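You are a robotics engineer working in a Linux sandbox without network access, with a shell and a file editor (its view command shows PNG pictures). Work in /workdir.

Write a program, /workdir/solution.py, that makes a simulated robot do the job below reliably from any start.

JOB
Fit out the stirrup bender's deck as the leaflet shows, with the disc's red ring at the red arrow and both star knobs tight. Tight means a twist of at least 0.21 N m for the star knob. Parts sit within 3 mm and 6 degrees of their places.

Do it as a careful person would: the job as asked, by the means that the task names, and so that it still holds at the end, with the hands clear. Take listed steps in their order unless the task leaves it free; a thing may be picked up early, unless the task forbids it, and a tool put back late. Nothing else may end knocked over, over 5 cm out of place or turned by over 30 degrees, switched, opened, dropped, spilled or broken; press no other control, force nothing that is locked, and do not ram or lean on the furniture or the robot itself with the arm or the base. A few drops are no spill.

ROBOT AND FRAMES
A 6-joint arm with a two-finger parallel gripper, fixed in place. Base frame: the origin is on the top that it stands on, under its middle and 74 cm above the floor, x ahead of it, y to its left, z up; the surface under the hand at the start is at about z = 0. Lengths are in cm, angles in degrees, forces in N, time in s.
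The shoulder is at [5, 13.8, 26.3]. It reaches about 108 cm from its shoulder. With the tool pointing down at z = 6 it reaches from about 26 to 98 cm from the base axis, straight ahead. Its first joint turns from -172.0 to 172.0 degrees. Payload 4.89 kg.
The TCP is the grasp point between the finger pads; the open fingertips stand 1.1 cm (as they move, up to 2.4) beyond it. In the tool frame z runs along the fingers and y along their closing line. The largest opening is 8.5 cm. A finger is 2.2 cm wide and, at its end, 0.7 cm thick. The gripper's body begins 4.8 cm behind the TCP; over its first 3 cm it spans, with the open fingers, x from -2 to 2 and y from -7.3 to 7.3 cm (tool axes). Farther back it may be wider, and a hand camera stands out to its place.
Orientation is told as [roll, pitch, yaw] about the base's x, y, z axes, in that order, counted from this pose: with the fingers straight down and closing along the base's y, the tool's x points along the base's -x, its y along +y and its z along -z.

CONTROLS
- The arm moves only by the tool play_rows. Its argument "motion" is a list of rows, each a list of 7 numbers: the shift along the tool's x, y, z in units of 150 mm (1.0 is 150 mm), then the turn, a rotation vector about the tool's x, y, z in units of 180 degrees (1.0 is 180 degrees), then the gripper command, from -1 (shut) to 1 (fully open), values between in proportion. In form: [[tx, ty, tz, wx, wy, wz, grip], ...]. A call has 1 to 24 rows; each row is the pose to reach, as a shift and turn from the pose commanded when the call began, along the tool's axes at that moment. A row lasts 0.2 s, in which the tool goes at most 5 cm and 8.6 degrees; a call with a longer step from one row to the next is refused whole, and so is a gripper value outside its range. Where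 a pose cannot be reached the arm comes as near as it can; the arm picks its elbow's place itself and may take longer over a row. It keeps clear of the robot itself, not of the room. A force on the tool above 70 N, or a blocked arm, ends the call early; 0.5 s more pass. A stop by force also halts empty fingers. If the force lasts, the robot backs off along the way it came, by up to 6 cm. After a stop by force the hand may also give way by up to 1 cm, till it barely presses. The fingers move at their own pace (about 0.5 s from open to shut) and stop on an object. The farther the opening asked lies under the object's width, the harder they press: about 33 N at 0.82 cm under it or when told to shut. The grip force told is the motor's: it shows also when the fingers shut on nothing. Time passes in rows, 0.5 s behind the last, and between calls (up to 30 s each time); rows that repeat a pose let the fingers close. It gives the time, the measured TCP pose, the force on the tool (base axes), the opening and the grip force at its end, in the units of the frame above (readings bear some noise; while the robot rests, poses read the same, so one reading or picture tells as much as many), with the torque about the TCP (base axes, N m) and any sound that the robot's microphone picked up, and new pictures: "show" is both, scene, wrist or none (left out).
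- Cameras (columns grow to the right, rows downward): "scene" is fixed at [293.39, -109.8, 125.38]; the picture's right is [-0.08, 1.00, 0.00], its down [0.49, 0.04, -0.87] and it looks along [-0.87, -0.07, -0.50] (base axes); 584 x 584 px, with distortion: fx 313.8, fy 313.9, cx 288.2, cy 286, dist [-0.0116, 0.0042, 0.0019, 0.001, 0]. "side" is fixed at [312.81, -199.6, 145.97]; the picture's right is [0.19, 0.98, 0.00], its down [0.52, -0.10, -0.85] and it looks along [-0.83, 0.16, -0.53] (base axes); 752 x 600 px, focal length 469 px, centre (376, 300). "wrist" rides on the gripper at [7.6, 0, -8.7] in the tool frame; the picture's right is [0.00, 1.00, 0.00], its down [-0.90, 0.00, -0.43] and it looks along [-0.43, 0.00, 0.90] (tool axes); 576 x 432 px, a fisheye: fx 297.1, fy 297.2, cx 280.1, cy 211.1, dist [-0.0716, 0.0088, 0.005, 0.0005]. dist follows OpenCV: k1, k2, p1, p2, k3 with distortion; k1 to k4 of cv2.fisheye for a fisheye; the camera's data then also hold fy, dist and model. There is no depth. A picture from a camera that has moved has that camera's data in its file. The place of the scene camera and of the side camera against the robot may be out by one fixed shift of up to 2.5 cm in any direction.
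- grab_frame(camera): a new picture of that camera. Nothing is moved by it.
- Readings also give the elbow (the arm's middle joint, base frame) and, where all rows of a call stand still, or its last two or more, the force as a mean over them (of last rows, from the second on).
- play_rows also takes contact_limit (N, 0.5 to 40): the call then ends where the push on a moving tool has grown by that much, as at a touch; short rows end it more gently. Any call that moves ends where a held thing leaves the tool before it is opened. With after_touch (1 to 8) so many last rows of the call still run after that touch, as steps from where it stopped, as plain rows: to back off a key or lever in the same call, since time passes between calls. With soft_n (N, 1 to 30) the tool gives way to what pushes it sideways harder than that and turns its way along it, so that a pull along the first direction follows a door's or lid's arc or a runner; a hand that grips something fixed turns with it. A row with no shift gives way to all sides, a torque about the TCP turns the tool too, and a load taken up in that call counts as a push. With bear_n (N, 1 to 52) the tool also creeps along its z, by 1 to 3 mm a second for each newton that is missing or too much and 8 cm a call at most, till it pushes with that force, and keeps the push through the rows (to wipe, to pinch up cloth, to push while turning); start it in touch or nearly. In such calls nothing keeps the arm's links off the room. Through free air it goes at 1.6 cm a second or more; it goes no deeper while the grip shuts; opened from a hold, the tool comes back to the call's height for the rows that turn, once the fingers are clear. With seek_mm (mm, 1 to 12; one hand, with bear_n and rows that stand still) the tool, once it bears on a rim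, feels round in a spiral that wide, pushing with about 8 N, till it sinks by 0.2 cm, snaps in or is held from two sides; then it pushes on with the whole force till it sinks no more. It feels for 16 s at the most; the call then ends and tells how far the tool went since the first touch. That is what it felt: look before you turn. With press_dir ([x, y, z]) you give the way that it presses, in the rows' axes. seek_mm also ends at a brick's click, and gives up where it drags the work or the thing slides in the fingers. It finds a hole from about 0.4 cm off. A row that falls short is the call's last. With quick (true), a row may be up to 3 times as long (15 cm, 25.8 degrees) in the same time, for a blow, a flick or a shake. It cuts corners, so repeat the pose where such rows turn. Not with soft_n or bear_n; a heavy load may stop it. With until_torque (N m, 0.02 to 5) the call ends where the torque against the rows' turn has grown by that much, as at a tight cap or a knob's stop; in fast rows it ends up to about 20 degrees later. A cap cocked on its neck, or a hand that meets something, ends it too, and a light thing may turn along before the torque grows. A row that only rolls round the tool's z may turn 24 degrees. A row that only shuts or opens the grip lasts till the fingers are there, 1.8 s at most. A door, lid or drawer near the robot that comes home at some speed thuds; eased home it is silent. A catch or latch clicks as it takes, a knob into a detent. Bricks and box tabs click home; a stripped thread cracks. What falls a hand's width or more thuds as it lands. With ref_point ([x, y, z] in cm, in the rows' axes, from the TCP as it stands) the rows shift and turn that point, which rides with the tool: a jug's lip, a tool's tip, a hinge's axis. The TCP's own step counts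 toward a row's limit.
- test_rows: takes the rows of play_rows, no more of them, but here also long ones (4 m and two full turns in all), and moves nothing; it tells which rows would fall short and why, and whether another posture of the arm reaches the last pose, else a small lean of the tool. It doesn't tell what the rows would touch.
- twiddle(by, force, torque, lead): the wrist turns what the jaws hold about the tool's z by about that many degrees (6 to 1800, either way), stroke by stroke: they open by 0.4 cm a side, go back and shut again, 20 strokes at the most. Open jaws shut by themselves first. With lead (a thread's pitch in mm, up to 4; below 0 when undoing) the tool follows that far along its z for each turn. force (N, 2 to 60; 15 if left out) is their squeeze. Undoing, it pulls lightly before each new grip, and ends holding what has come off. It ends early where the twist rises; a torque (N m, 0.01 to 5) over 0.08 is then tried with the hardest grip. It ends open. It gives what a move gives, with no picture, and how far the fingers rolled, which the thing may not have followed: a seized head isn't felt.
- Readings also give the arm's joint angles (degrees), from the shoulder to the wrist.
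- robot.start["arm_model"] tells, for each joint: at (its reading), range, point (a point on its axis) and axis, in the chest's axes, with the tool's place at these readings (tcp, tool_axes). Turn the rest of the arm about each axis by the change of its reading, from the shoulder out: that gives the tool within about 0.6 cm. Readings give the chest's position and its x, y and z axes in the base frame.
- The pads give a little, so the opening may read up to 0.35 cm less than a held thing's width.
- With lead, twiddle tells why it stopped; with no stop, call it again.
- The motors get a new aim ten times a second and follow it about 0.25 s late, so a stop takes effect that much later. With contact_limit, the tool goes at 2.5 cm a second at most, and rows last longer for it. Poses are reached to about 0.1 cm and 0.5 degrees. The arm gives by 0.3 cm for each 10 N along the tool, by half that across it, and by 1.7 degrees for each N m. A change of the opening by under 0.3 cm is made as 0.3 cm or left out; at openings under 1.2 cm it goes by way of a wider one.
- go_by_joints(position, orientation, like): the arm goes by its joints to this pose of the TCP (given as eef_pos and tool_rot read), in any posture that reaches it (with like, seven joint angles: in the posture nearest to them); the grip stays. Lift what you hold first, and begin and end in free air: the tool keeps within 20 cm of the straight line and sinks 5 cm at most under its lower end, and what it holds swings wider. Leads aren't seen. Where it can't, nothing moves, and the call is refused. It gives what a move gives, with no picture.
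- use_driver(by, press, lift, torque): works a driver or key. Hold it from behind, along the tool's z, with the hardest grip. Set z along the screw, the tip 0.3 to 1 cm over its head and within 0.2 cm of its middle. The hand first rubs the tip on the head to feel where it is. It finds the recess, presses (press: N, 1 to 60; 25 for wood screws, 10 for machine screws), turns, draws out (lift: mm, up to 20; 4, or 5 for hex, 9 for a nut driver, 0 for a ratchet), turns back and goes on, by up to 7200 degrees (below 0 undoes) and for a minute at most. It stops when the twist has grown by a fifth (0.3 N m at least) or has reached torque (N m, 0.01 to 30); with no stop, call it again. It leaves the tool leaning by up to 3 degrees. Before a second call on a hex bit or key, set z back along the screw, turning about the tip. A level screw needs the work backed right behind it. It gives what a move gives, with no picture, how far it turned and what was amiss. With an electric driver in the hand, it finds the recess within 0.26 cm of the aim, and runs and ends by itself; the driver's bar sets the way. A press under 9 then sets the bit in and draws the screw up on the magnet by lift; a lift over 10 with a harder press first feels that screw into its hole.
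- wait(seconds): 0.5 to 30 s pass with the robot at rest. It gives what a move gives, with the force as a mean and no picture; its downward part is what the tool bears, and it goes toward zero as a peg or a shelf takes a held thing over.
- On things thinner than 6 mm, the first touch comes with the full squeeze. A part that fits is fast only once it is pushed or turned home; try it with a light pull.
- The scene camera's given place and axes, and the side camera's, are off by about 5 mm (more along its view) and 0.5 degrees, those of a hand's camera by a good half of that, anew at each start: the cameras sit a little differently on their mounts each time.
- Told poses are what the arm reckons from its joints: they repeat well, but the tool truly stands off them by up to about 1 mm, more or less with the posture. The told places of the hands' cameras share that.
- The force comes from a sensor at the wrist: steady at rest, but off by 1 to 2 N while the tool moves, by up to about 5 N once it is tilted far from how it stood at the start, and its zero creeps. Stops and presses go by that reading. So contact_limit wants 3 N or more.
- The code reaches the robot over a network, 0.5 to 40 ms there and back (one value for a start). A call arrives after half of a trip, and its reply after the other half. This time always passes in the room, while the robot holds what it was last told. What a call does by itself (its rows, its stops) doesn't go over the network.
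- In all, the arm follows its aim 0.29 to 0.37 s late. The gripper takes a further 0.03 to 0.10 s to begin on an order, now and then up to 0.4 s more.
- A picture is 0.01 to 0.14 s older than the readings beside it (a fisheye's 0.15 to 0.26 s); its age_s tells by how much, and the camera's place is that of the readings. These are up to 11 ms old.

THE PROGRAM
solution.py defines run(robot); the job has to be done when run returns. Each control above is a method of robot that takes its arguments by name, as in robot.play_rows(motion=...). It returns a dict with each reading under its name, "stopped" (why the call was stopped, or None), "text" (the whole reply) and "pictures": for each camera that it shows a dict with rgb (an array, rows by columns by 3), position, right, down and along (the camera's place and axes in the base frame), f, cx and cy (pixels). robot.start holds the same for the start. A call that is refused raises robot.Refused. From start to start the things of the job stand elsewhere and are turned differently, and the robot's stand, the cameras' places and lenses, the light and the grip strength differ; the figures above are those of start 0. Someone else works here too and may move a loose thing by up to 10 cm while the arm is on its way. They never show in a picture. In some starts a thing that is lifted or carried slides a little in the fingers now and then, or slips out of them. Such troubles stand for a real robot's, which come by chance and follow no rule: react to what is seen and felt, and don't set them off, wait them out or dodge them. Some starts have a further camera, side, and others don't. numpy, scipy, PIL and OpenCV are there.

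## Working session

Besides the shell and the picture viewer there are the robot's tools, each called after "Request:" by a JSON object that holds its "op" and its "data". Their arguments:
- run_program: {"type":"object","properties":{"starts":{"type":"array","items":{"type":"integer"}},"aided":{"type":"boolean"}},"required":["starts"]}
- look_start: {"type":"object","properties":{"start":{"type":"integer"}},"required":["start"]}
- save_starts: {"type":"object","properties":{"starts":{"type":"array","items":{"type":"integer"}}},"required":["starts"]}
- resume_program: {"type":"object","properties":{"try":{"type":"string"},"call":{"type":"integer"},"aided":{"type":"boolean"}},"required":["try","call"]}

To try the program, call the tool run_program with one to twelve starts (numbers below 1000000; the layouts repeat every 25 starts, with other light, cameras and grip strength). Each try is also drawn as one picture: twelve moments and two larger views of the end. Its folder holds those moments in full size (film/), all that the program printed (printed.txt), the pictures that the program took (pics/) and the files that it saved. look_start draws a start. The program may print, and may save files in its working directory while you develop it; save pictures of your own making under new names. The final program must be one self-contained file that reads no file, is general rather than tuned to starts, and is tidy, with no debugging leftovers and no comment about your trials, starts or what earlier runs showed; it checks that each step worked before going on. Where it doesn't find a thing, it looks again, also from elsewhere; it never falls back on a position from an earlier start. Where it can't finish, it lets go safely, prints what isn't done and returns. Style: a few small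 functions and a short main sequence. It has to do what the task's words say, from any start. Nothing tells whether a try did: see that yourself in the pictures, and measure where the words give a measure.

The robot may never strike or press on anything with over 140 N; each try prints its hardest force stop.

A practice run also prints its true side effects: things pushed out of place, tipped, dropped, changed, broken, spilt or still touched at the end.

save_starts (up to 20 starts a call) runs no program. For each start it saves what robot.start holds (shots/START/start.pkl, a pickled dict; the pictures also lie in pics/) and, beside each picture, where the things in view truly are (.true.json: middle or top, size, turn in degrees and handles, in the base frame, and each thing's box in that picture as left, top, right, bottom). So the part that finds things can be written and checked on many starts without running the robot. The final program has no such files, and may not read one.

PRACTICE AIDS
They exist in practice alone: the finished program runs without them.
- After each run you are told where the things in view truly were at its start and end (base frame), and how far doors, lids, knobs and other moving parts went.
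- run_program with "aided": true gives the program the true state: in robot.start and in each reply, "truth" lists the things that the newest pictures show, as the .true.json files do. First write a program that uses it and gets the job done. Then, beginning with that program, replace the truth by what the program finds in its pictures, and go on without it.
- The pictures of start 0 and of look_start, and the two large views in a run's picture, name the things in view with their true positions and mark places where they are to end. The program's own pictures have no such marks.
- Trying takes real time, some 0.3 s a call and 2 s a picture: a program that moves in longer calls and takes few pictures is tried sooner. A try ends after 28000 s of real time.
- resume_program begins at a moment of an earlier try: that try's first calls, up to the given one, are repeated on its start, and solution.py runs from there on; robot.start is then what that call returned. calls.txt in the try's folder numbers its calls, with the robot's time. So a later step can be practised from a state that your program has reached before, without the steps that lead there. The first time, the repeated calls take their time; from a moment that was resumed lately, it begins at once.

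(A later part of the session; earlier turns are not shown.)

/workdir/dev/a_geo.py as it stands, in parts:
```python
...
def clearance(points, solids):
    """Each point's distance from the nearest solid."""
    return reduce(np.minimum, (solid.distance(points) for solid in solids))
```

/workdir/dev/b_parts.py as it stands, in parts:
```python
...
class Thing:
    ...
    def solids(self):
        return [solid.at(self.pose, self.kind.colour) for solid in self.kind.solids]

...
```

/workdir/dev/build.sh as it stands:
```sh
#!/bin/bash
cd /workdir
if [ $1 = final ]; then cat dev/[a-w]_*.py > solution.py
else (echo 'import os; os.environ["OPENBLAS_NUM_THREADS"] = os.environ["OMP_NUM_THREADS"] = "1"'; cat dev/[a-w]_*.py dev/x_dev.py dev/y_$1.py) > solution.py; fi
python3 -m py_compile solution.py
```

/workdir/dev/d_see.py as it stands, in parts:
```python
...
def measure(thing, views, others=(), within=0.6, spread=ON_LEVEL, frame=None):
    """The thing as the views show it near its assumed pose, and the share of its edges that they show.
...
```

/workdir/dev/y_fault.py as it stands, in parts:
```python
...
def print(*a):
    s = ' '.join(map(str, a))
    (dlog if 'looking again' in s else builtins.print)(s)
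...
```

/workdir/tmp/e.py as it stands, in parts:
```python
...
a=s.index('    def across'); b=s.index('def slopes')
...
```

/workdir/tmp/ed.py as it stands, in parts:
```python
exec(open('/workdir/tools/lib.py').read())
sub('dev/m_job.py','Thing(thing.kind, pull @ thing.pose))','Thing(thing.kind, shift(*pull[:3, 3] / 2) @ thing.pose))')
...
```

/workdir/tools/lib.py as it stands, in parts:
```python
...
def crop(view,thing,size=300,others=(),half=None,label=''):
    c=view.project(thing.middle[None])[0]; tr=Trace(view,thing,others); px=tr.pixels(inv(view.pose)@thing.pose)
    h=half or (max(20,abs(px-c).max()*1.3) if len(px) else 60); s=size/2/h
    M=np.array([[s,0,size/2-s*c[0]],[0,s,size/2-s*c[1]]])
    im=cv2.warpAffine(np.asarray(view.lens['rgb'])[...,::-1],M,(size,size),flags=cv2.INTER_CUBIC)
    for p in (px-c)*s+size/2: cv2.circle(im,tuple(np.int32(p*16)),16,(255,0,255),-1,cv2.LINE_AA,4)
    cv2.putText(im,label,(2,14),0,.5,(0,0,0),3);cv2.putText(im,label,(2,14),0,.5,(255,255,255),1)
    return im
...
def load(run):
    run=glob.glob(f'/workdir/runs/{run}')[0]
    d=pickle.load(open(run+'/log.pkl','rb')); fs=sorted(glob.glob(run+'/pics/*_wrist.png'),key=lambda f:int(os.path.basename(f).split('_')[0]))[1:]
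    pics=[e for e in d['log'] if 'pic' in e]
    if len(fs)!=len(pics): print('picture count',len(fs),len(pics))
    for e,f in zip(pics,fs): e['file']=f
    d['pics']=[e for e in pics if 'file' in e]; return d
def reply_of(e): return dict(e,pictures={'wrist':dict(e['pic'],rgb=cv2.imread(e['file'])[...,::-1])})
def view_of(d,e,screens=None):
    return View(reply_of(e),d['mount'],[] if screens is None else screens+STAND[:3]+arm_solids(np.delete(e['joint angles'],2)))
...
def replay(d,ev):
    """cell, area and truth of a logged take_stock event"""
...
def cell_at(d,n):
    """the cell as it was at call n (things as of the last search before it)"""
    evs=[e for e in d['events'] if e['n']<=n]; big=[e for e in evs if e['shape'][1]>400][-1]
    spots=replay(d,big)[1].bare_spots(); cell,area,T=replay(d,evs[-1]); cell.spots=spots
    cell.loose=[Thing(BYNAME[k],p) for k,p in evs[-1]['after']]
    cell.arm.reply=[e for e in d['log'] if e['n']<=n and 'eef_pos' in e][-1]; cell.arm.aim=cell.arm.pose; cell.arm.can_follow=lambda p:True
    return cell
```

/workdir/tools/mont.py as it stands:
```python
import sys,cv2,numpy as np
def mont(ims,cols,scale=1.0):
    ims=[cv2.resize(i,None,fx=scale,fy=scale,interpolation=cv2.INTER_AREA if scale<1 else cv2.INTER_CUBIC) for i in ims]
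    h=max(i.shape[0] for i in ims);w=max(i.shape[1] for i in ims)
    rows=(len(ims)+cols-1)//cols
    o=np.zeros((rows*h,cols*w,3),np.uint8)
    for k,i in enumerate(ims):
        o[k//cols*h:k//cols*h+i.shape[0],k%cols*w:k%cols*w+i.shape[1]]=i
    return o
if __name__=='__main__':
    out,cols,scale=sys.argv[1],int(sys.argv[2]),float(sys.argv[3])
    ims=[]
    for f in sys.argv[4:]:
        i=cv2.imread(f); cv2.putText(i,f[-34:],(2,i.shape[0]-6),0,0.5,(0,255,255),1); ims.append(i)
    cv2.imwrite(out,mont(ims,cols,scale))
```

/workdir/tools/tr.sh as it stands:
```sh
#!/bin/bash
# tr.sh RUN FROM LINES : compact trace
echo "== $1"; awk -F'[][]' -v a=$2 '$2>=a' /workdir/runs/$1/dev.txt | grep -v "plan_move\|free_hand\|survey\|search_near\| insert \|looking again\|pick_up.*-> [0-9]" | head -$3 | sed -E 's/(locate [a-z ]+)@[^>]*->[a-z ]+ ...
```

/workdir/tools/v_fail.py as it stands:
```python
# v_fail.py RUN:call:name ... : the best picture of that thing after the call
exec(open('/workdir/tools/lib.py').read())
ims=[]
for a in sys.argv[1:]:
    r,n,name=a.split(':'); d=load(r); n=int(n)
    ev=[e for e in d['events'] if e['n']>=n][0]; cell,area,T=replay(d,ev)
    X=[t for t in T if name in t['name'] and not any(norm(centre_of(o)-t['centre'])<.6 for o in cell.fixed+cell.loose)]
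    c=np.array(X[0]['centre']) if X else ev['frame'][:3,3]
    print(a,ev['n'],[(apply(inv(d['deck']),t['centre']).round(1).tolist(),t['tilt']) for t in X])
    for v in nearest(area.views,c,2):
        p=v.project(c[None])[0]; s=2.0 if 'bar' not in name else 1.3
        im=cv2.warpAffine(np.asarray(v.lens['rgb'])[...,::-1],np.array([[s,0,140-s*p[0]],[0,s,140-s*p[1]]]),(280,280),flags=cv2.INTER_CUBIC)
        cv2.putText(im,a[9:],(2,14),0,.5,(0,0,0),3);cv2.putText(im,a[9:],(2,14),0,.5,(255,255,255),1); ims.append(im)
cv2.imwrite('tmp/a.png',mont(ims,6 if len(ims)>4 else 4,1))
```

Request:
{"op": "run_program", "data": {"starts": [210,211,212,213,214,215,216,218,219,221], "aided": true}}

```text
start 210: the program ran to its end; ended at 2372 s after 1294 calls; force stops 0; side effects: none; picture: runs/030_start210/film.png
truly, at the start (base frame, cm): thrust washer middle [28.6, 34.3, 1.4], turned 17.0 degrees; bending disc middle [47.9, 9.2, 2.5], turned -7.0 degrees; centre sleeve middle [26.4, 27.1, 1.3], turned -179.0 degrees; small pin bar middle [14.8, 40.0, 0.8], turned 79.0 degrees; collar pin middle [61.8, 13.8, 2.4], turned 89.0 degrees; pin roller middle [37.5, 28.5, 1.3], turned -104.0 degrees; feed roller middle [78.9, 39.8, 1.8], turned 65.0 degrees; small pin bar middle [39.1, 40.0, 0.8], turned 178.0 degrees; collar pin middle [70.8, 9.3, 2.4], turned 4.0 degrees; pin roller middle [66.6, 43.4, 1.3], turned 90.0 degrees; feed roller middle [81.0, 44.3, 1.8], turned 65.0 degrees; star knob middle [93.3, 24.2, 1.1], turned 6.0 degrees
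truly, at the end (base frame, cm): bending disc middle [54.1, 27.5, 5.9], turned 0.0 degrees; centre sleeve middle [54.1, 27.5, 6.1], turned 180.0 degrees; angle stop peg middle [64.8, 25.8, 0.7], turned 4.0 degrees; small pin bar middle [46.4, 27.5, 3.8], turned -180.0 degrees; collar pin middle [46.4, 24.2, 5.9], turned -164.0 degrees; pin roller middle [54.0, 24.2, 6.1], turned 104.0 degrees; feed roller middle [67.7, 27.5, 3.6], turned -180.0 degrees; small pin bar middle [61.6, 27.5, 3.8], turned 180.0 degrees; collar pin middle [54.0, 24.2, 5.9], turned 106.0 degrees; pin roller middle [46.4, 24.2, 6.1], turned -176.0 degrees; feed roller middle [40.3, 27.6, 3.6], turned 0.0 degrees; star knob middle [61.6, 33.7, 5.7], turned 71.0 degrees; star knob middle [46.4, 33.7, 5.7], turned -3.0 degrees; pin holder middle [81.0, 30.5, 0.8], turned 0.0 degrees; roller rest middle [80.0, 42.1, 1.0], turned -25.0 degrees; washer rest middle [28.6, 34.3, 0.6], turned 17.0 degrees
FAILED stop peg 760 the stop peg could not be fitted
The deck is fitted out and both knobs are tight.
2489s 1294 calls
VERDICT [('stop peg', 13.89)] 0.21

start 211: the program ran to its end; ended at 2056 s after 1181 calls; force stops 0; side effects: none; picture: runs/030_start211/film.png
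truly, at the start (base frame, cm): bending disc middle [27.4, -2.7, 2.5], turned 104.0 degrees; centre sleeve middle [13.7, 15.6, 1.3], turned 122.0 degrees; angle stop peg middle [66.6, 3.5, 2.2], turned -138.0 degrees; small pin bar middle [10.7, 40.8, 0.8], turned 149.0 degrees; collar pin middle [25.0, 9.8, 2.4], turned 14.0 degrees; pin roller middle [78.1, -6.9, 1.3], turned 107.0 degrees; feed roller middle [68.9, 23.7, 1.8], turned 107.0 degrees; small pin bar middle [3.1, 26.0, 0.8], turned 69.0 degrees; feed roller middle [67.4, 28.5, 1.8], turned 107.0 degrees; star knob middle [82.0, 19.8, 1.1], turned 152.0 degrees; star knob middle [83.9, -3.4, 1.1], turned 164.0 degrees
truly, at the end (base frame, cm): bending disc middle [44.0, 12.5, 5.9], turned 0.0 degrees; centre sleeve middle [44.0, 12.5, 6.1], turned 169.0 degrees; angle stop peg middle [56.8, 15.5, 0.7], turned 89.0 degrees; small pin bar middle [36.4, 12.5, 3.8], turned 0.0 degrees; collar pin middle [36.4, 9.2, 5.9], turned -31.0 degrees; pin roller middle [36.4, 9.1, 6.1], turned -135.0 degrees; feed roller middle [57.7, 13.0, 4.6], turned -15.0 degrees; small pin bar middle [51.6, 12.5, 3.8], turned -180.0 degrees; collar pin middle [44.0, 9.2, 5.9], turned -26.0 degrees; pin roller middle [44.1, 9.2, 6.1], turned 131.0 degrees; feed roller middle [30.3, 12.5, 3.6], turned 0.0 degrees; star knob middle [36.4, 18.7, 5.7], turned 157.0 degrees; star knob middle [51.6, 18.7, 5.7], turned 23.0 degrees; pin holder middle [71.0, 15.5, 0.8], turned 0.0 degrees; roller rest middle [72.0, 27.3, 1.0], turned 38.0 degrees; bending deck leaflet middle [52.2, 44.6, 13.3], turned 3.0 degrees
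FAILED stop peg 781 the stop peg could not be fitted
Not seen in place: feed roller
1983s 1181 calls
VERDICT [('feed roller', 1.13), ('stop peg', 13.54)] 0.1

start 212: the program ran to its end; ended at 577 s after 385 calls; force stops 0; side effects: none; picture: runs/030_start212/film.png
truly, at the start (base frame, cm): thrust washer middle [36.3, -30.2, 1.4], turned -109.0 degrees; bending disc middle [15.0, -29.7, 2.5], turned -16.0 degrees; centre sleeve middle [40.1, -42.4, 1.3], turned 155.0 degrees; angle stop peg middle [42.8, -58.8, 2.2], turned -144.0 degrees; small pin bar middle [42.5, -18.6, 0.8], turned -114.0 degrees; collar pin middle [18.3, -70.1, 2.4], turned -12.0 degrees; pin roller middle [48.0, -60.4, 1.3], turned 38.0 degrees; feed roller middle [40.3, -82.3, 1.8], turned -13.0 degrees; small pin bar middle [27.3, -6.7, 0.8], turned -48.0 degrees; collar pin middle [23.7, -76.0, 2.4], turned -130.0 degrees; pin roller middle [27.6, -68.1, 1.3], turned -156.0 degrees; feed roller middle [45.1, -83.4, 1.8], turned -13.0 degrees; star knob middle [13.2, -86.5, 1.1], turned 136.0 degrees; star knob middle [26.0, -96.3, 1.1], turned -3.0 degrees; washer rest middle [36.3, -30.2, 0.6], turned -109.0 degrees; bending deck leaflet middle [61.7, -58.1, 13.3], turned -92.0 degrees
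truly, at the end (base frame, cm): bending disc middle [18.2, -39.5, 4.7], turned -74.0 degrees; small pin bar middle [42.5, -18.6, 0.8], turned -114.0 degrees; feed roller middle [40.3, -82.3, 1.8], turned -13.0 degrees; small pin bar middle [27.3, -6.7, 0.8], turned -48.0 degrees; feed roller middle [45.1, -83.4, 1.8], turned -13.0 degrees; washer rest middle [36.3, -30.2, 0.6], turned -109.0 degrees; pin holder middle [30.5, -81.0, 0.8], turned -90.0 degrees
FAILED bending disc 385 the bending disc could not be found
Stopped: the bending disc could not be found. Not fitted: bending disc, pin bar, pin bar, star knob, star knob, feed roller, feed roller, stop peg, centre sleeve, collar pin, collar pin, pin roller, pin roller
694s 385 calls
VERDICT [('bending disc', 17.29), ('pin bar', 31.78), ('pin bar', 45.68), ('star knob', 45.23), ('star knob', 32.55), ('feed roller', 43.91), ('feed roller', 19.47), ('stop peg', 10.2), ('centre sleeve', 17.82), ('collar pin', 17.44), ('collar pin', 24.61), ('pin roller', 15.24), ('pin roller', 22.44)] 0.05

start 213: the program ran to its end; ended at 573 s after 404 calls; force stops 0; side effects: none; picture: runs/030_start213/film.png
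truly, at the start (base frame, cm): thrust washer middle [52.3, 12.4, 1.4], turned -73.0 degrees; bending disc middle [33.2, -0.6, 2.5], turned 51.0 degrees; centre sleeve middle [61.7, 3.2, 1.3], turned 124.0 degrees; angle stop peg middle [73.9, -8.2, 2.2], turned -28.0 degrees; small pin bar middle [31.4, 16.6, 0.8], turned -37.0 degrees; collar pin middle [48.9, -26.7, 2.4], turned -74.0 degrees; pin roller middle [58.9, -53.7, 1.3], turned 178.0 degrees; feed roller middle [75.3, -21.9, 1.8], turned 44.0 degrees; small pin bar middle [12.3, 23.2, 0.8], turned 74.0 degrees; collar pin middle [65.1, -0.7, 2.4], turned -161.0 degrees; pin roller middle [81.1, -31.6, 1.3], turned 39.0 degrees; feed roller middle [78.8, -18.4, 1.8], turned 44.0 degrees; star knob middle [91.5, -20.8, 1.1], turned -27.0 degrees; washer rest middle [52.3, 12.4, 0.6], turned -73.0 degrees; pin holder middle [71.8, -28.6, 0.8], turned -45.0 degrees; roller rest middle [77.0, -20.2, 1.0], turned -46.0 degrees
truly, at the end (base frame, cm): bending disc middle [29.6, 11.2, 2.2], turned 124.0 degrees; small pin bar middle [31.4, 16.6, 0.8], turned -37.0 degrees; feed roller middle [75.3, -21.9, 1.8], turned 44.0 degrees; small pin bar middle [12.3, 23.2, 0.8], turned 74.0 degrees; feed roller middle [78.8, -18.4, 1.8], turned 44.0 degrees
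FAILED bending disc 404 the bending disc could not be found
Stopped: the bending disc could not be found. Not fitted: bending disc, pin bar, pin bar, star knob, star knob, feed roller, feed roller, stop peg, centre sleeve, collar pin, collar pin, pin roller, pin roller
653s 404 calls
VERDICT [('bending disc', 31.28), ('pin bar', 26.94), ('pin bar', 41.8), ('star knob', 99.0), ('star knob', 99.0), ('feed roller', 39.76), ('feed roller', 15.12), ('stop peg', 99.0), ('centre sleeve', 19.18), ('collar pin', 99.0), ('collar pin', 99.0), ('pin roller', 99.0), ('pin roller', 99.0)] 0.02

start 214: the program ran to its end; ended at 2164 s after 1129 calls; force stops 0; side effects: none; picture: runs/030_start214/film.png
truly, at the start (base frame, cm): thrust washer middle [36.4, -13.8, 1.4], turned -82.0 degrees; bending disc middle [23.3, -20.5, 2.5], turned 16.0 degrees; centre sleeve middle [47.4, -6.2, 1.3], turned 113.0 degrees; small pin bar middle [29.9, -5.7, 0.8], turned -34.0 degrees; collar pin middle [69.9, -31.3, 2.4], turned -175.0 degrees; pin roller middle [61.2, -17.0, 1.3], turned 23.0 degrees; feed roller middle [78.0, -37.7, 1.8], turned 59.0 degrees; small pin bar middle [28.5, 20.0, 0.8], turned 50.0 degrees; collar pin middle [71.0, -50.8, 2.4], turned -112.0 degrees; pin roller middle [76.6, -24.2, 1.3], turned 110.0 degrees; feed roller middle [80.6, -33.4, 1.8], turned 59.0 degrees; star knob middle [85.5, -43.5, 1.1], turned 157.0 degrees; star knob middle [91.9, -38.1, 1.1], turned -123.0 degrees; washer rest middle [36.4, -13.8, 0.6], turned -82.0 degrees; bending deck leaflet middle [70.0, 3.1, 13.3], turned -43.0 degrees; pin holder middle [71.8, -42.8, 0.8], turned -45.0 degrees
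truly, at the end (base frame, cm): bending disc middle [50.5, -25.8, 5.9], turned -45.0 degrees; centre sleeve middle [50.6, -25.8, 6.1], turned 154.0 degrees; angle stop peg middle [55.1, -21.3, 3.7], turned 97.0 degrees; small pin bar middle [55.9, -31.2, 3.8], turned 135.0 degrees; collar pin middle [42.8, -22.8, 5.9], turned 143.0 degrees; pin roller middle [42.8, -22.8, 6.1], turned 8.0 degrees; feed roller middle [41.0, -16.0, 3.6], turned -45.0 degrees; small pin bar middle [45.1, -20.4, 3.8], turned -45.0 degrees; collar pin middle [48.2, -28.1, 5.9], turned -84.0 degrees; pin roller middle [48.3, -28.1, 6.1], turned -144.0 degrees; feed roller middle [60.2, -35.5, 3.6], turned -45.0 degrees; star knob middle [60.3, -26.8, 5.7], turned 134.0 degrees; star knob middle [49.6, -16.1, 5.7], turned -99.0 degrees; pin holder middle [71.8, -42.8, 0.8], turned -45.0 degrees; washer rest middle [36.4, -13.8, 0.6], turned -82.0 degrees; roller rest middle [79.2, -35.6, 1.0], turned -31.0 degrees
The deck is fitted out and both knobs are tight.
2165s 1129 calls
VERDICT ok 0.19

start 215: the program ran to its end; ended at 2772 s after 1525 calls; force stops 0; side effects: none; picture: runs/030_start215/film.png
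truly, at the start (base frame, cm): thrust washer middle [19.3, 37.8, 1.4], turned 20.0 degrees; bending disc middle [23.6, 21.6, 2.5], turned 54.0 degrees; centre sleeve middle [33.9, 41.1, 1.3], turned 40.0 degrees; angle stop peg middle [61.2, 11.6, 2.2], turned 154.0 degrees; small pin bar middle [10.1, 47.6, 0.8], turned 161.0 degrees; collar pin middle [55.8, 46.8, 2.4], turned 122.0 degrees; pin roller middle [53.8, 11.7, 1.3], turned -72.0 degrees; feed roller middle [70.2, 41.1, 1.8], turned 83.0 degrees; small pin bar middle [26.5, 39.0, 0.8], turned 1.0 degrees; collar pin middle [88.4, 42.8, 2.4], turned -84.0 degrees; pin roller middle [49.2, 44.8, 1.3], turned 137.0 degrees; feed roller middle [70.8, 46.1, 1.8], turned 83.0 degrees; star knob middle [68.8, 8.2, 1.1], turned 171.0 degrees; star knob middle [84.7, 10.7, 1.1], turned 121.0 degrees; pin holder middle [71.0, 30.5, 0.8], turned 0.0 degrees; roller rest middle [70.5, 43.5, 1.0], turned -7.0 degrees
truly, at the end (base frame, cm): bending disc middle [44.0, 27.5, 5.9], turned 1.0 degrees; centre sleeve middle [44.0, 27.5, 6.1], turned 8.0 degrees; angle stop peg middle [44.0, 33.9, 3.7], turned -132.0 degrees; small pin bar middle [36.4, 27.5, 3.8], turned 180.0 degrees; collar pin middle [44.1, 24.2, 5.9], turned 57.0 degrees; pin roller middle [36.4, 24.2, 5.9], turned -20.0 degrees; feed roller middle [30.3, 27.5, 3.6], turned 180.0 degrees; small pin bar middle [51.6, 27.5, 3.8], turned 0.0 degrees; collar pin middle [49.6, 28.3, 3.7], turned -148.0 degrees; pin roller middle [50.6, 47.1, 1.3], turned 136.0 degrees; feed roller middle [50.1, 44.5, 1.0], turned 60.0 degrees; star knob middle [36.4, 33.7, 5.7], turned -164.0 degrees; star knob middle [51.6, 33.7, 5.7], turned 32.0 degrees;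 pin holder middle [71.0, 30.6, 0.8], turned 0.0 degrees; roller rest middle [70.5, 43.5, 1.0], turned -7.0 degrees; washer rest middle [19.4, 37.8, 0.6], turned 20.0 degrees
FAILED feed roller 754 the feed roller could not be found
FAILED collar pin 1163 the collar pin could not be fitted
FAILED pin roller 1450 the pin roller could not be fitted
The deck is fitted out and both knobs are tight.
2996s 1525 calls
VERDICT [('feed roller', 18.85), ('collar pin', 7.75), ('pin roller', 7.56)] 0.22

start 216: the program ran to its end; ended at 2671 s after 1674 calls; force stops 0; side effects: none; picture: runs/030_start216/film.png
truly, at the start (base frame, cm): thrust washer middle [26.3, 28.4, 1.4], turned -35.0 degrees; bending disc middle [38.1, 12.2, 2.5], turned 55.0 degrees; angle stop peg middle [94.6, 28.9, 2.2], turned -83.0 degrees; small pin bar middle [15.5, 27.6, 0.8], turned -36.0 degrees; collar pin middle [45.6, 40.7, 2.4], turned -80.0 degrees; feed roller middle [79.1, 39.5, 1.8], turned 98.0 degrees; small pin bar middle [24.4, 53.0, 0.8], turned 60.0 degrees; pin roller middle [88.9, 41.6, 1.3], turned -80.0 degrees; feed roller middle [78.4, 44.5, 1.8], turned 98.0 degrees; star knob middle [80.5, 2.0, 1.1], turned 36.0 degrees
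truly, at the end (base frame, cm): bending disc middle [54.0, 27.5, 5.9], turned -1.0 degrees; centre sleeve middle [49.4, 31.3, 4.5], turned 63.0 degrees; angle stop peg middle [54.0, 33.9, 3.7], turned -179.0 degrees; small pin bar middle [61.6, 27.5, 3.8], turned 0.0 degrees; collar pin middle [46.4, 24.1, 5.9], turned -94.0 degrees; pin roller middle [46.4, 24.2, 6.1], turned 91.0 degrees; feed roller middle [67.7, 27.5, 3.6], turned -180.0 degrees; small pin bar middle [46.4, 27.5, 3.8], turned -180.0 degrees; collar pin middle [53.9, 24.2, 5.9], turned 114.0 degrees; pin roller middle [53.9, 24.2, 6.1], turned -38.0 degrees; feed roller middle [40.3, 27.5, 3.6], turned -180.0 degrees; star knob middle [46.4, 33.7, 5.7], turned 152.0 degrees; star knob middle [49.0, 35.3, 4.1], turned 66.0 degrees; pin holder middle [81.0, 30.5, 0.8], turned 0.0 degrees; roller rest middle [78.8, 41.9, 1.0], turned 8.0 degrees; washer rest middle [26.3, 28.4, 0.6], turned -35.0 degrees
FAILED star knob 713 the star knob could not be fitted
FAILED centre sleeve 1402 the centre sleeve could not be fitted
The deck is fitted out and both knobs are tight.
2676s 1674 calls
VERDICT [('star knob', 12.85), ('centre sleeve', 6.22)] 0.17

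start 218: the program ran to its end; ended at 1831 s after 987 calls; force stops 0; side effects: none; picture: runs/030_start218/film.png
truly, at the start (base frame, cm): thrust washer middle [33.0, 11.8, 1.4], turned -50.0 degrees; bending disc middle [26.3, -15.8, 2.5], turned -116.0 degrees; centre sleeve middle [44.7, 11.8, 1.3], turned 116.0 degrees; angle stop peg middle [51.7, -24.9, 2.2], turned -173.0 degrees; small pin bar middle [10.9, 20.6, 0.8], turned -13.0 degrees; collar pin middle [61.9, -1.6, 2.4], turned 159.0 degrees; pin roller middle [38.0, -17.7, 1.3], turned 23.0 degrees; feed roller middle [67.9, -12.3, 1.8], turned 41.0 degrees; small pin bar middle [27.1, 42.5, 0.8], turned 97.0 degrees; collar pin middle [50.9, -28.8, 2.4], turned -142.0 degrees; pin roller middle [59.1, -6.8, 1.3], turned 31.0 degrees; feed roller middle [71.6, -9.0, 1.8], turned 41.0 degrees; star knob middle [82.8, -15.4, 1.1], turned -45.0 degrees; star knob middle [64.3, -35.0, 1.1], turned 57.0 degrees; bending deck leaflet middle [66.3, 16.6, 13.3], turned -46.0 degrees; washer rest middle [33.0, 11.8, 0.6], turned -50.0 degrees
truly, at the end (base frame, cm): bending disc middle [43.5, -4.6, 5.9], turned -45.0 degrees; centre sleeve middle [43.5, -4.6, 6.1], turned 74.0 degrees; angle stop peg middle [48.1, -0.1, 3.7], turned 149.0 degrees; small pin bar middle [38.1, 0.8, 3.8], turned -45.0 degrees; collar pin middle [41.1, -6.9, 5.9], turned -142.0 degrees; pin roller middle [41.1, -6.9, 6.1], turned 165.0 degrees; feed roller middle [53.2, -14.3, 3.6], turned 135.0 degrees; small pin bar middle [48.8, -10.0, 3.8], turned 135.0 degrees; collar pin middle [35.8, -1.6, 5.9], turned -123.0 degrees; pin roller middle [35.8, -1.6, 6.1], turned 1.0 degrees; feed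 roller middle [33.8, 5.1, 3.6], turned 135.0 degrees; star knob middle [42.5, 5.2, 5.7], turned -60.0 degrees; star knob middle [53.2, -5.6, 5.7], turned 58.0 degrees; pin holder middle [65.2, -21.3, 0.8], turned -48.0 degrees; roller rest middle [69.7, -10.7, 1.0], turned -49.0 degrees; washer rest middle [33.0, 11.8, 0.6], turned -50.0 degrees
The deck is fitted out and both knobs are tight.
1719s 987 calls
VERDICT ok 0.14

start 219: the program ran to its end; ended at 4954 s after 2851 calls; force stops 0; side effects: none; picture: runs/030_start219/film.png
truly, at the start (base frame, cm): thrust washer middle [23.9, 42.0, 1.4], turned -23.0 degrees; bending disc middle [19.5, 17.4, 2.5], turned 79.0 degrees; centre sleeve middle [29.9, 18.1, 1.3], turned 96.0 degrees; small pin bar middle [-4.4, 44.6, 0.8], turned -128.0 degrees; pin roller middle [53.8, 7.9, 1.3], turned 107.0 degrees; feed roller middle [60.1, 38.7, 1.8], turned 112.0 degrees; small pin bar middle [10.5, 32.8, 0.8], turned -121.0 degrees; collar pin middle [35.0, 48.1, 2.4], turned -87.0 degrees; pin roller middle [41.8, 13.3, 1.3], turned 108.0 degrees; feed roller middle [58.2, 43.3, 1.8], turned 112.0 degrees; star knob middle [71.1, 13.4, 1.1], turned -114.0 degrees; star knob middle [73.4, 19.6, 1.1], turned -180.0 degrees; bending deck leaflet middle [47.0, 61.0, 13.3], turned 0.0 degrees; washer rest middle [23.9, 42.0, 0.6], turned -23.0 degrees
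truly, at the end (base frame, cm): thrust washer middle [44.0, 27.5, 3.2], turned -66.0 degrees; bending disc middle [44.0, 27.5, 5.9], turned -1.0 degrees; centre sleeve middle [44.0, 27.5, 6.1], turned 53.0 degrees; angle stop peg middle [44.0, 33.9, 3.7], turned 17.0 degrees; small pin bar middle [36.4, 27.5, 3.8], turned -180.0 degrees; collar pin middle [36.5, 27.1, 5.1], turned 93.0 degrees; pin roller middle [44.0, 24.1, 6.1], turned -177.0 degrees; feed roller middle [30.4, 27.4, 3.6], turned 180.0 degrees; small pin bar middle [51.6, 27.5, 3.8], turned 0.0 degrees; collar pin middle [44.0, 24.1, 5.9], turned 55.0 degrees; pin roller middle [36.4, 24.1, 5.9], turned -114.0 degrees; feed roller middle [57.7, 27.5, 3.6], turned 0.0 degrees; star knob middle [36.4, 33.7, 5.7], turned -98.0 degrees; star knob middle [51.6, 33.7, 5.7], turned -157.0 degrees; pin holder middle [71.0, 30.5, 0.8], turned 0.0 degrees; roller rest middle [61.2, 43.4, 1.0], turned 17.0 degrees
FAILED collar pin 2706 the collar pin could not be fitted
The deck is fitted out and both knobs are tight.
4801s 2851 calls
VERDICT [('collar pin', 3.04)] 0.19

start 221: the program ran to its end; ended at 3341 s after 1975 calls; force stops 0; side effects: dk knob2 on the floor; picture: runs/030_start221/film.png
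truly, at the start (base frame, cm): thrust washer middle [25.5, 22.8, 1.4], turned 23.0 degrees; bending disc middle [36.3, 5.6, 2.5], turned 59.0 degrees; centre sleeve middle [16.6, 50.5, 1.3], turned -110.0 degrees; angle stop peg middle [66.3, 23.5, 2.2], turned 9.0 degrees; small pin bar middle [15.3, 29.8, 0.8], turned 3.0 degrees; collar pin middle [42.3, 47.2, 2.4], turned 123.0 degrees; feed roller middle [57.4, 39.8, 1.8], turned 62.0 degrees; small pin bar middle [1.3, 24.7, 0.8], turned 15.0 degrees; collar pin middle [69.6, 36.1, 2.4], turned 102.0 degrees; pin roller middle [47.4, 15.8, 1.3], turned -125.0 degrees; feed roller middle [59.8, 44.2, 1.8], turned 62.0 degrees; star knob middle [72.4, 19.9, 1.1], turned 134.0 degrees; star knob middle [85.1, 35.6, 1.1], turned -101.0 degrees; washer rest middle [25.5, 22.8, 0.6], turned 23.0 degrees; bending deck leaflet middle [45.5, 60.8, 13.3], turned 3.0 degrees; roller rest middle [58.5, 42.0, 1.0], turned -28.0 degrees
truly, at the end (base frame, cm): bending disc middle [44.0, 27.5, 5.9], turned 1.0 degrees; centre sleeve middle [44.0, 27.5, 6.1], turned -57.0 degrees; angle stop peg middle [46.8, 49.5, 0.7], turned -81.0 degrees; small pin bar middle [51.6, 27.5, 3.8], turned 0.0 degrees; collar pin middle [44.0, 24.2, 5.9], turned 101.0 degrees; pin roller middle [44.0, 24.2, 6.1], turned 157.0 degrees; feed roller middle [57.7, 27.5, 3.6], turned 180.0 degrees; small pin bar middle [36.4, 27.5, 3.8], turned 0.0 degrees; collar pin middle [36.4, 24.2, 5.9], turned 96.0 degrees; pin roller middle [36.4, 24.2, 6.1], turned 64.0 degrees; feed roller middle [30.3, 27.6, 3.6], turned 180.0 degrees; star knob middle [36.4, 33.7, 5.7], turned 150.0 degrees; pin holder middle [71.4, 30.5, 0.8], turned 1.0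 degrees; roller rest middle [58.6, 42.1, 1.0], turned -28.0 degrees; washer rest middle [24.3, 21.7, 0.6], turned 19.0 degrees; bending deck leaflet middle [45.5, 60.8, 13.3], turned 3.0 degrees
FAILED star knob 892 the star knob could not be found
FAILED stop peg 1270 the stop peg could not be fitted
The deck is fitted out and both knobs are tight.
3324s 1975 calls
VERDICT [('star knob', 15.2), ('stop peg', 16.08)] 0.11
```

```bash
cd /workdir && dev/build.sh final; cat runs/030_*/dev.txt | grep -c INJECT
```

```text
60
```

```bash
cd /workdir; grep -h -B1 "find.*-> None" runs/030_start212/dev.txt | head -3 | cut -c1-140; grep INJECT runs/030_start213/dev.txt runs/030_start212/dev.txt; tools/tr.sh 030_start213 100 14; awk -F'[][]' '$2<754' runs/030_start215/dev.txt | grep INJECT | tail -2; awk -F'[][]' '$2<713' runs/030_start216/dev.txt | grep INJECT | tail -2;  awk -F'[][]' '$2<2706' runs/030_start219/dev.txt | grep INJECT | tail -9; awk -F'[][]' '$2<1270' runs/030_start221/dev.txt | grep INJECT | tail -2
```

```text
[62] find pin bar False -> pin bar@[-35.41 14.99 0.79]t0 21s
[62] find pin bar False -> None 18s
--
runs/030_start213/dev.txt:[136] INJECT bending disc@[-13.12 -1.01 9.29]t8 7
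runs/030_start212/dev.txt:[137] INJECT bending disc@[-14.43 -9.32 10.44]t7 7
== 030_start213
[107] check_hold -> thrust washer@[-15.78 18.2 9.32]t0 true-est [-0.03 0.07 -0.02] tilt 0
[110] check_hold -> thrust washer@[-0. 0.01 7.43]t0 true-est [-0.01 -0.01 -0.03] tilt 0
[113] lower 1.30 -> thrust washer@[0.01 0. 3.17]t0
[117] is_seated thrust washer@[ 0. -0. 3.18]t0 -> True
[117] fill thrust washer ->
[121] locate bending disc@[-20.14 -4.47 0.58]t0 true-est [-0. 0.01 0.08] tilt 0
[133] check_hold -> bending disc@[-19.48 -3.65 8.53]t0 true-est [-0.05 0. 0.03] tilt 2
[136] INJECT bending disc@[-13.12 -1.01 9.29]t8 7
[156] find bending disc True -> None
[186] find bending disc True -> None
[216] find bending disc True -> None
[238] find bending disc True -> None
[269] find bending disc True -> None
[299] find bending disc True -> None
[113] INJECT thrust washer@[-16.46 9.44 9.65]t24 24
[461] INJECT feed roller@[-3.6 4.94 13.61]t91 3
[243] INJECT star knob@[-2.73 4.33 11.39]t4 4
[421] INJECT star knob@[11.57 4.44 10.45]t4 4
[80] INJECT thrust washer@[-4.35 5.37 8.61]t22 22
[146] INJECT bending disc@[-6.95 -1.22 8.95]t6 8
[210] INJECT pin bar@[-8.5 1.26 9.73]t6 6
[489] INJECT feed roller@[-3.03 4.23 11.47]t99 9
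[553] INJECT feed roller@[14.86 10.37 9.69]t89 6
[619] INJECT stop peg@[17.15 2.88 13.76]t15 15
[750] INJECT collar pin@[-5.86 14.54 21.33]t5 6
[881] INJECT collar pin@[-3.25 0.05 11.09]t17 17
[304] INJECT star knob@[10.38 11.1 11.83]t8 8
[965] INJECT stop peg@[ 1.49 6.01 10.44]t5 5
```

```bash
cd /workdir && python3 tools/v_fail.py 030_start212:140:disc 030_start213:140:disc 030_start215:461:feed 030_start216:243:knob 030_start216:421:knob 030_start219:881:collar 030_start221:965:peg 030_start211:700:peg 030_start210:700:peg
```

```text
030_start212:140:disc 157 [([-14.5, -9.3, 4.7], 37)]
030_start213:140:disc 156 [([-31.0, 1.3, 2.2], 135)]
030_start215:461:feed 481 [([6.3, 17.2, 1.0], 95)]
030_start216:243:knob 263 [([21.5, -12.1, 1.6], 90)]
030_start216:421:knob 443 [([-4.7, 7.0, 4.1], 180)]
030_start219:881:collar 901 [([-7.4, -0.3, 5.1], 90)]
030_start221:965:peg 987 [([0.9, 22.5, 0.7], 90)]
030_start211:700:peg 713 [([12.8, 3.0, 0.7], 90)]
030_start210:700:peg 715 [([10.9, -1.7, 0.7], 90)]
```

View /workdir/tmp/a.png

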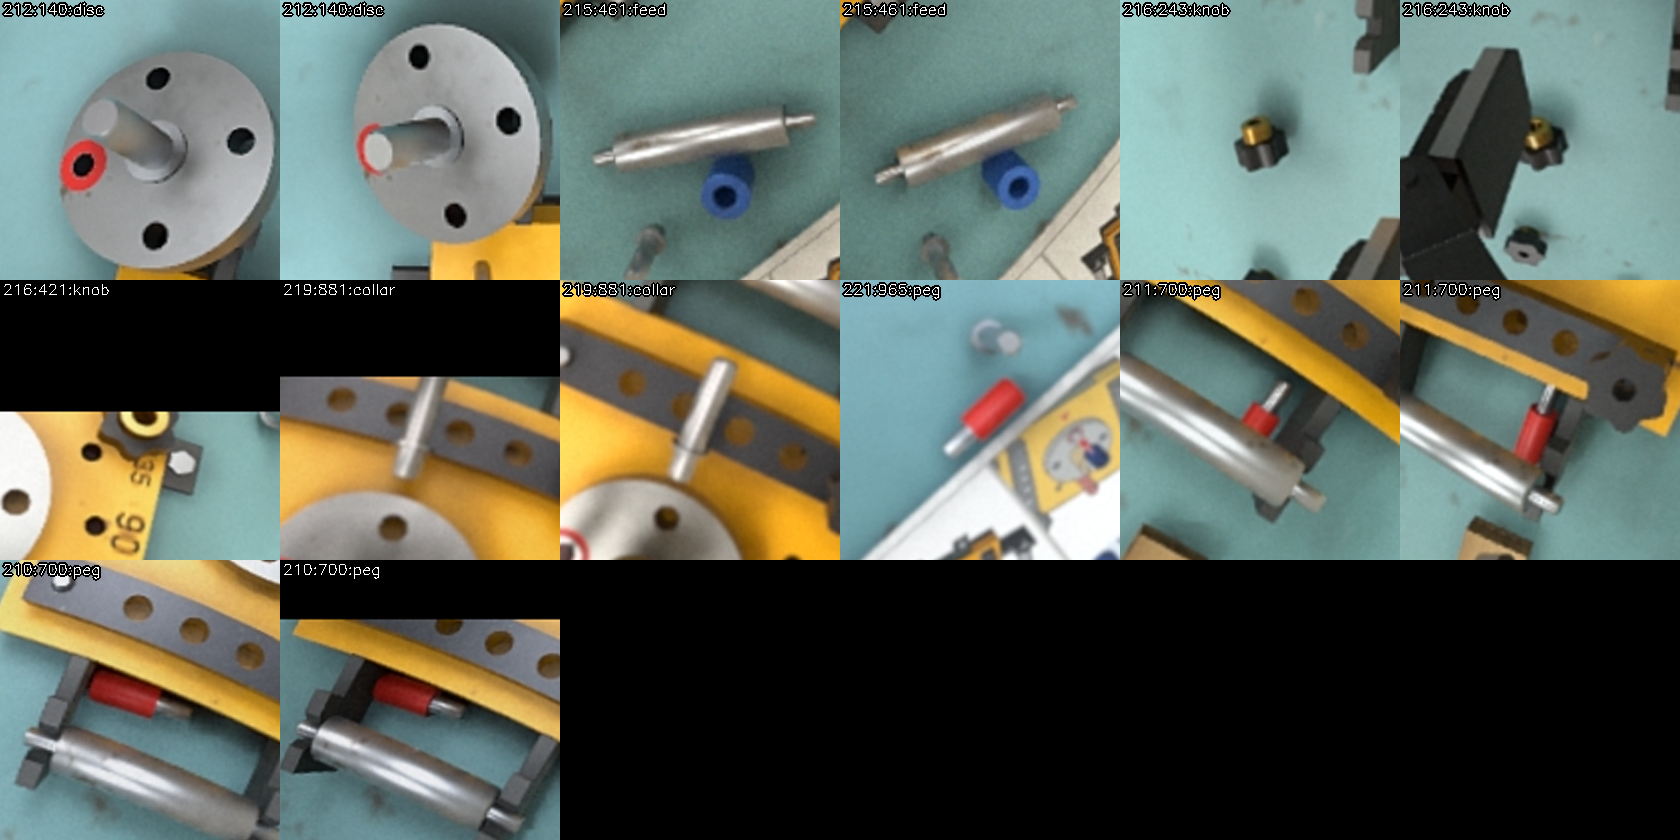

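```bash
cd /workdir && tools/tr.sh 030_start215 461 12; python3 tools/t_why.py 030_start215:461:feed 030_start212:140:disc 030_start219:881:collar; tools/tr.sh 030_start216 421 16; tools/tr.sh 030_start219 881 14; tools/tr.sh 030_start221 965 12
```

```text
== 030_start215
[461] INJECT @[-3.6 4.94 13.61]t91 3
[481] find  True -> None
[511] find  True -> None
[541] find  True -> None
[562] find  True -> None
[567] locate @[26.21 13.54 1.79]t90 true-est [0.07 0.11 0.01] tilt 11
[579] check_hold -> @[26.14 13.55 9.73]t90 true-est [ 0.04 -0.01 -0.03] tilt 11
[582] check_hold -> @[-13.67 0.03 8. ]t90 true-est [0.02 0.1 0. ] tilt 11
[585] lower 1.40 -> @[-13.69 0.04 3.63]t90
[589] is_seated @[-13.7 0. 3.58]t90 -> True
[589] fill  ->
[620] find  True -> None
030_start215:461:feed [ 6.3 17.2  1. ] 95
  #0 t90 L0 match 0.65 share 0.66 err 0.08
  #0 t90 L3.0 match 0.50 share 0.21 err 3.22
  at truth share 0.19
030_start212:140:disc [-14.5  -9.3   4.7] 37
  #0 t0 L0.0 match 0.52 share 0.22 err 2.45
  at truth share 0.13
030_start219:881:collar [-7.4 -0.3  5.1] 90
  #4 t0 L4.5 match 0.29 share 0.20 err 1.79
  #8 t94 L4.5 match 0.23 share 0.49 err 0.08
  at truth share 0.48
== 030_start216
[421] INJECT @[11.57 4.44 10.45]t4 4
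[424] screw_on 0.80 RAISED injected slip
[443] find  True -> @[-4.65 7.01 3.65]t180 true-est [-0.09 0.02 0. ] tilt 180
[446] locate @[-4.69 7.02 3.65]t180 true-est [-0.05 0.01 0. ] tilt 180
[446] plan_aside @[-4.69 7.02 3.65]t180 -> grasp(l40 w3.2 c8)
[451] pick_up @[-4.69 7.02 3.65]t180 grasp(l40 w3.2 c8) RAISED the  is no longer where it was
[469] find  True -> @[-4.67 7.01 3.64]t180 true-est [-0.08 0.02 0.01] tilt 180
[472] locate @[-4.7 7.04 3.64]t180 true-est [-0.04 -0.01 0.01] tilt 180
[472] plan_aside @[-4.7 7.04 3.64]t180 -> grasp(l40 w3.2 c8)
[477] pick_up @[-4.7 7.04 3.64]t180 grasp(l40 w3.2 c8) RAISED the  is no longer where it was
[495] find  True -> @[-4.66 7.02 3.64]t180 true-est [-0.08 0. 0.01] tilt 180
[498] locate @[-4.69 7.03 3.64]t180 true-est [-0.05 -0. 0.01] tilt 180
[498] plan_aside @[-4.69 7.03 3.64]t180 -> grasp(l40 w3.2 c8)
[503] pick_up @[-4.69 7.03 3.64]t180 grasp(l40 w3.2 c8) RAISED the  is no longer where it was
[521] find  True -> @[-4.66 7.01 3.64]t180 true-est [-0.08 0.02 0.01] tilt 180
[524] locate @[-4.71 7.03 3.64]t180 true-est [-0.04 -0. 0.01] tilt 180
== 030_start219
[881] INJECT @[-3.25 0.05 11.09]t17 17
[901] find  True -> @[ 3.95 -13.42 0.68]t94 true-est [-4.02 10.15 5.22] tilt 0
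[904] locate @[ 3.75 -13.8 0.68]t94 true-est [-3.82 10.53 5.22] tilt 0
[904] plan_aside @[ 3.75 -13.8 0.68]t94 -> grasp(l4 w0.9 c7)
[913] pick_up @[ 3.75 -13.8 0.68]t94 grasp(l4 w0.9 c7) RAISED the fingers missed the 
[932] find  True -> None
[962] find  True -> None
[992] find  True -> None
[1013] find  True -> None
[1045] find  True -> None
[1075] find  True -> @[ 3.95 -13.8 0.67]t94 true-est [-4.02 10.53 5.23] tilt 0
[1078] locate @[ 3.79 -13.82 0.67]t94 true-est [-3.86 10.55 5.23] tilt 0
[1078] plan_aside @[ 3.79 -13.82 0.67]t94 -> grasp(l4 w0.9 c7)
[1087] pick_up @[ 3.79 -13.82 0.67]t94 grasp(l4 w0.9 c7) RAISED the fingers missed the 
== 030_start221
[965] INJECT @[ 1.49 6.01 10.44]t5 5
[987] find  True -> @[ 0.12 22.31 1.2 ]t90 true-est [ 0.03 0.08 -0.5 ] tilt 90
[990] locate @[ 0.1 22.44 1.2 ]t90 true-est [ 0.05 -0.05 -0.5 ] tilt 90
[990] plan_aside @[ 0.1 22.44 1.2 ]t90 -> grasp(l0 w4.2 c75)
[999] pick_up @[ 0.1 22.44 1.2 ]t90 grasp(l0 w4.2 c75) RAISED the fingers missed the 
[1015] find  True -> @[ 0.76 22.64 0.7 ]t90 true-est [-0.01 -0.06 0. ] tilt 90
[1018] locate @[ 0.79 22.65 0.7 ]t90 true-est [-0.04 -0.09 0. ] tilt 90
[1018] plan_aside @[ 0.79 22.65 0.7 ]t90 -> None
[1018] plan_rake @[ 0.79 22.65 0.7 ]t90 0.30 ->
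[1039] find  True -> @[ 0.87 22.66 0.7 ]t90 true-est [-0.01 -0.1 0. ] tilt 90
[1039] rake_out @[ 0.79 22.65 0.7 ]t90 ->
[1042] locate @[ 0.83 22.66 0.7 ]t90 true-est [ 0.03 -0.11 0. ] tilt 90
```

View /workdir/tmp/a.png

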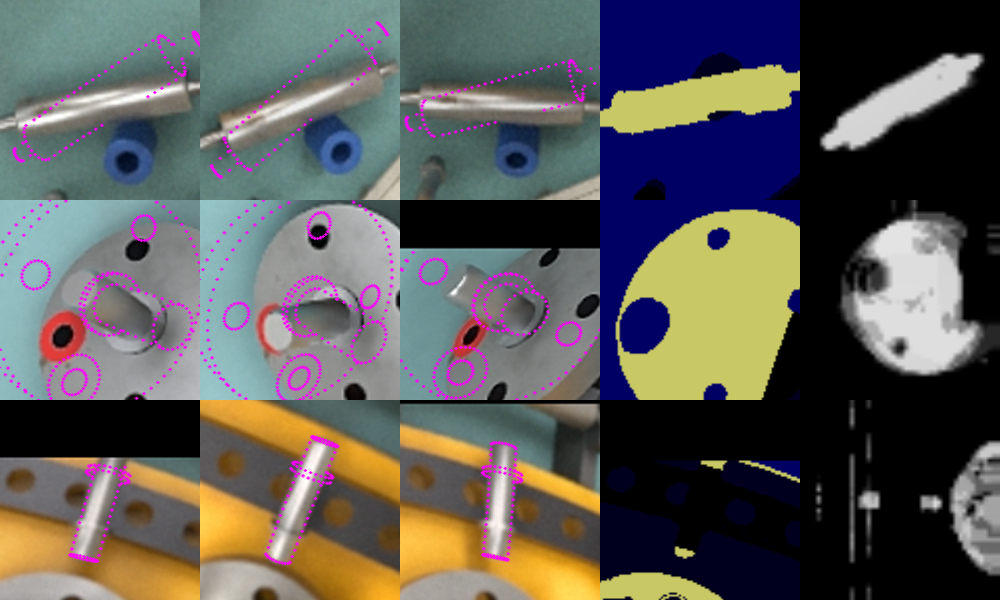

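```bash
cd /workdir && cat runs/{014,016,023,029}_*/printed.txt | grep -E "left the tool|slipped" | cut -d: -f1 | sort | uniq -c; ls -d runs/{014,016,023,029}_* | wc -l; cat runs/{013,024,030}_*/dev.txt | grep -E "left the tool.*looking|slipped out.*looking" | sed 's/^[^ ]* //' | cut -d: -f1 | sort | uniq -c; cat > tmp/t.py <<'E'
exec(open('/workdir/tools/lib.py').read())
d=load('030_start215'); ev=[e for e in d['events'] if e['n']==481][0]; cell,area,T=replay(d,ev)
c=np.array([t for t in T if 'feed' in t['name'] and t['centre'][2]<1.2][0]['centre'])
print([(t.kind.name,round(float(clearance(c,t.solids)),2),t.middle) for t in cell.loose+cell.fixed if clearance(c,t.solids)<2],[t['centre'] for t in T if t['name']=='pin roller'])
d=load('030_start216'); cell=cell_at(d,443); th=cell.loose.pop(); ims=[]
for e in d['pics']:
    if e['n'] in(446,451): v=cell.view_of(reply_of(e)); s,sh=measure(th,[v],cell.solids()); ims.append(crop(v,s,300,cell.solids(),label=f'{sh:.2f} {measure(th,[v],cell.solids(),0)[1]:.2f}'))
cv2.imwrite('tmp/a.png',mont(ims,2,1))
E
python3 tmp/t.py
```

```text
      1 bending disc
      3 collar pin
      3 feed roller
      7 pin bar
      3 pin roller
      1 star knob
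      1 stop peg
      2 thrust washer
48
      1 bending disc
      2 centre sleeve
      5 collar pin
      1 feed roller
      5 pin bar
      9 pin roller
      2 star knob
      3 stop peg
      2 thrust washer
[('pin roller', 0.03, array([49.08, 44.59,  1.28]))] [[53.8, 11.7, 1.3], [50.6, 47.1, 1.3]]
```

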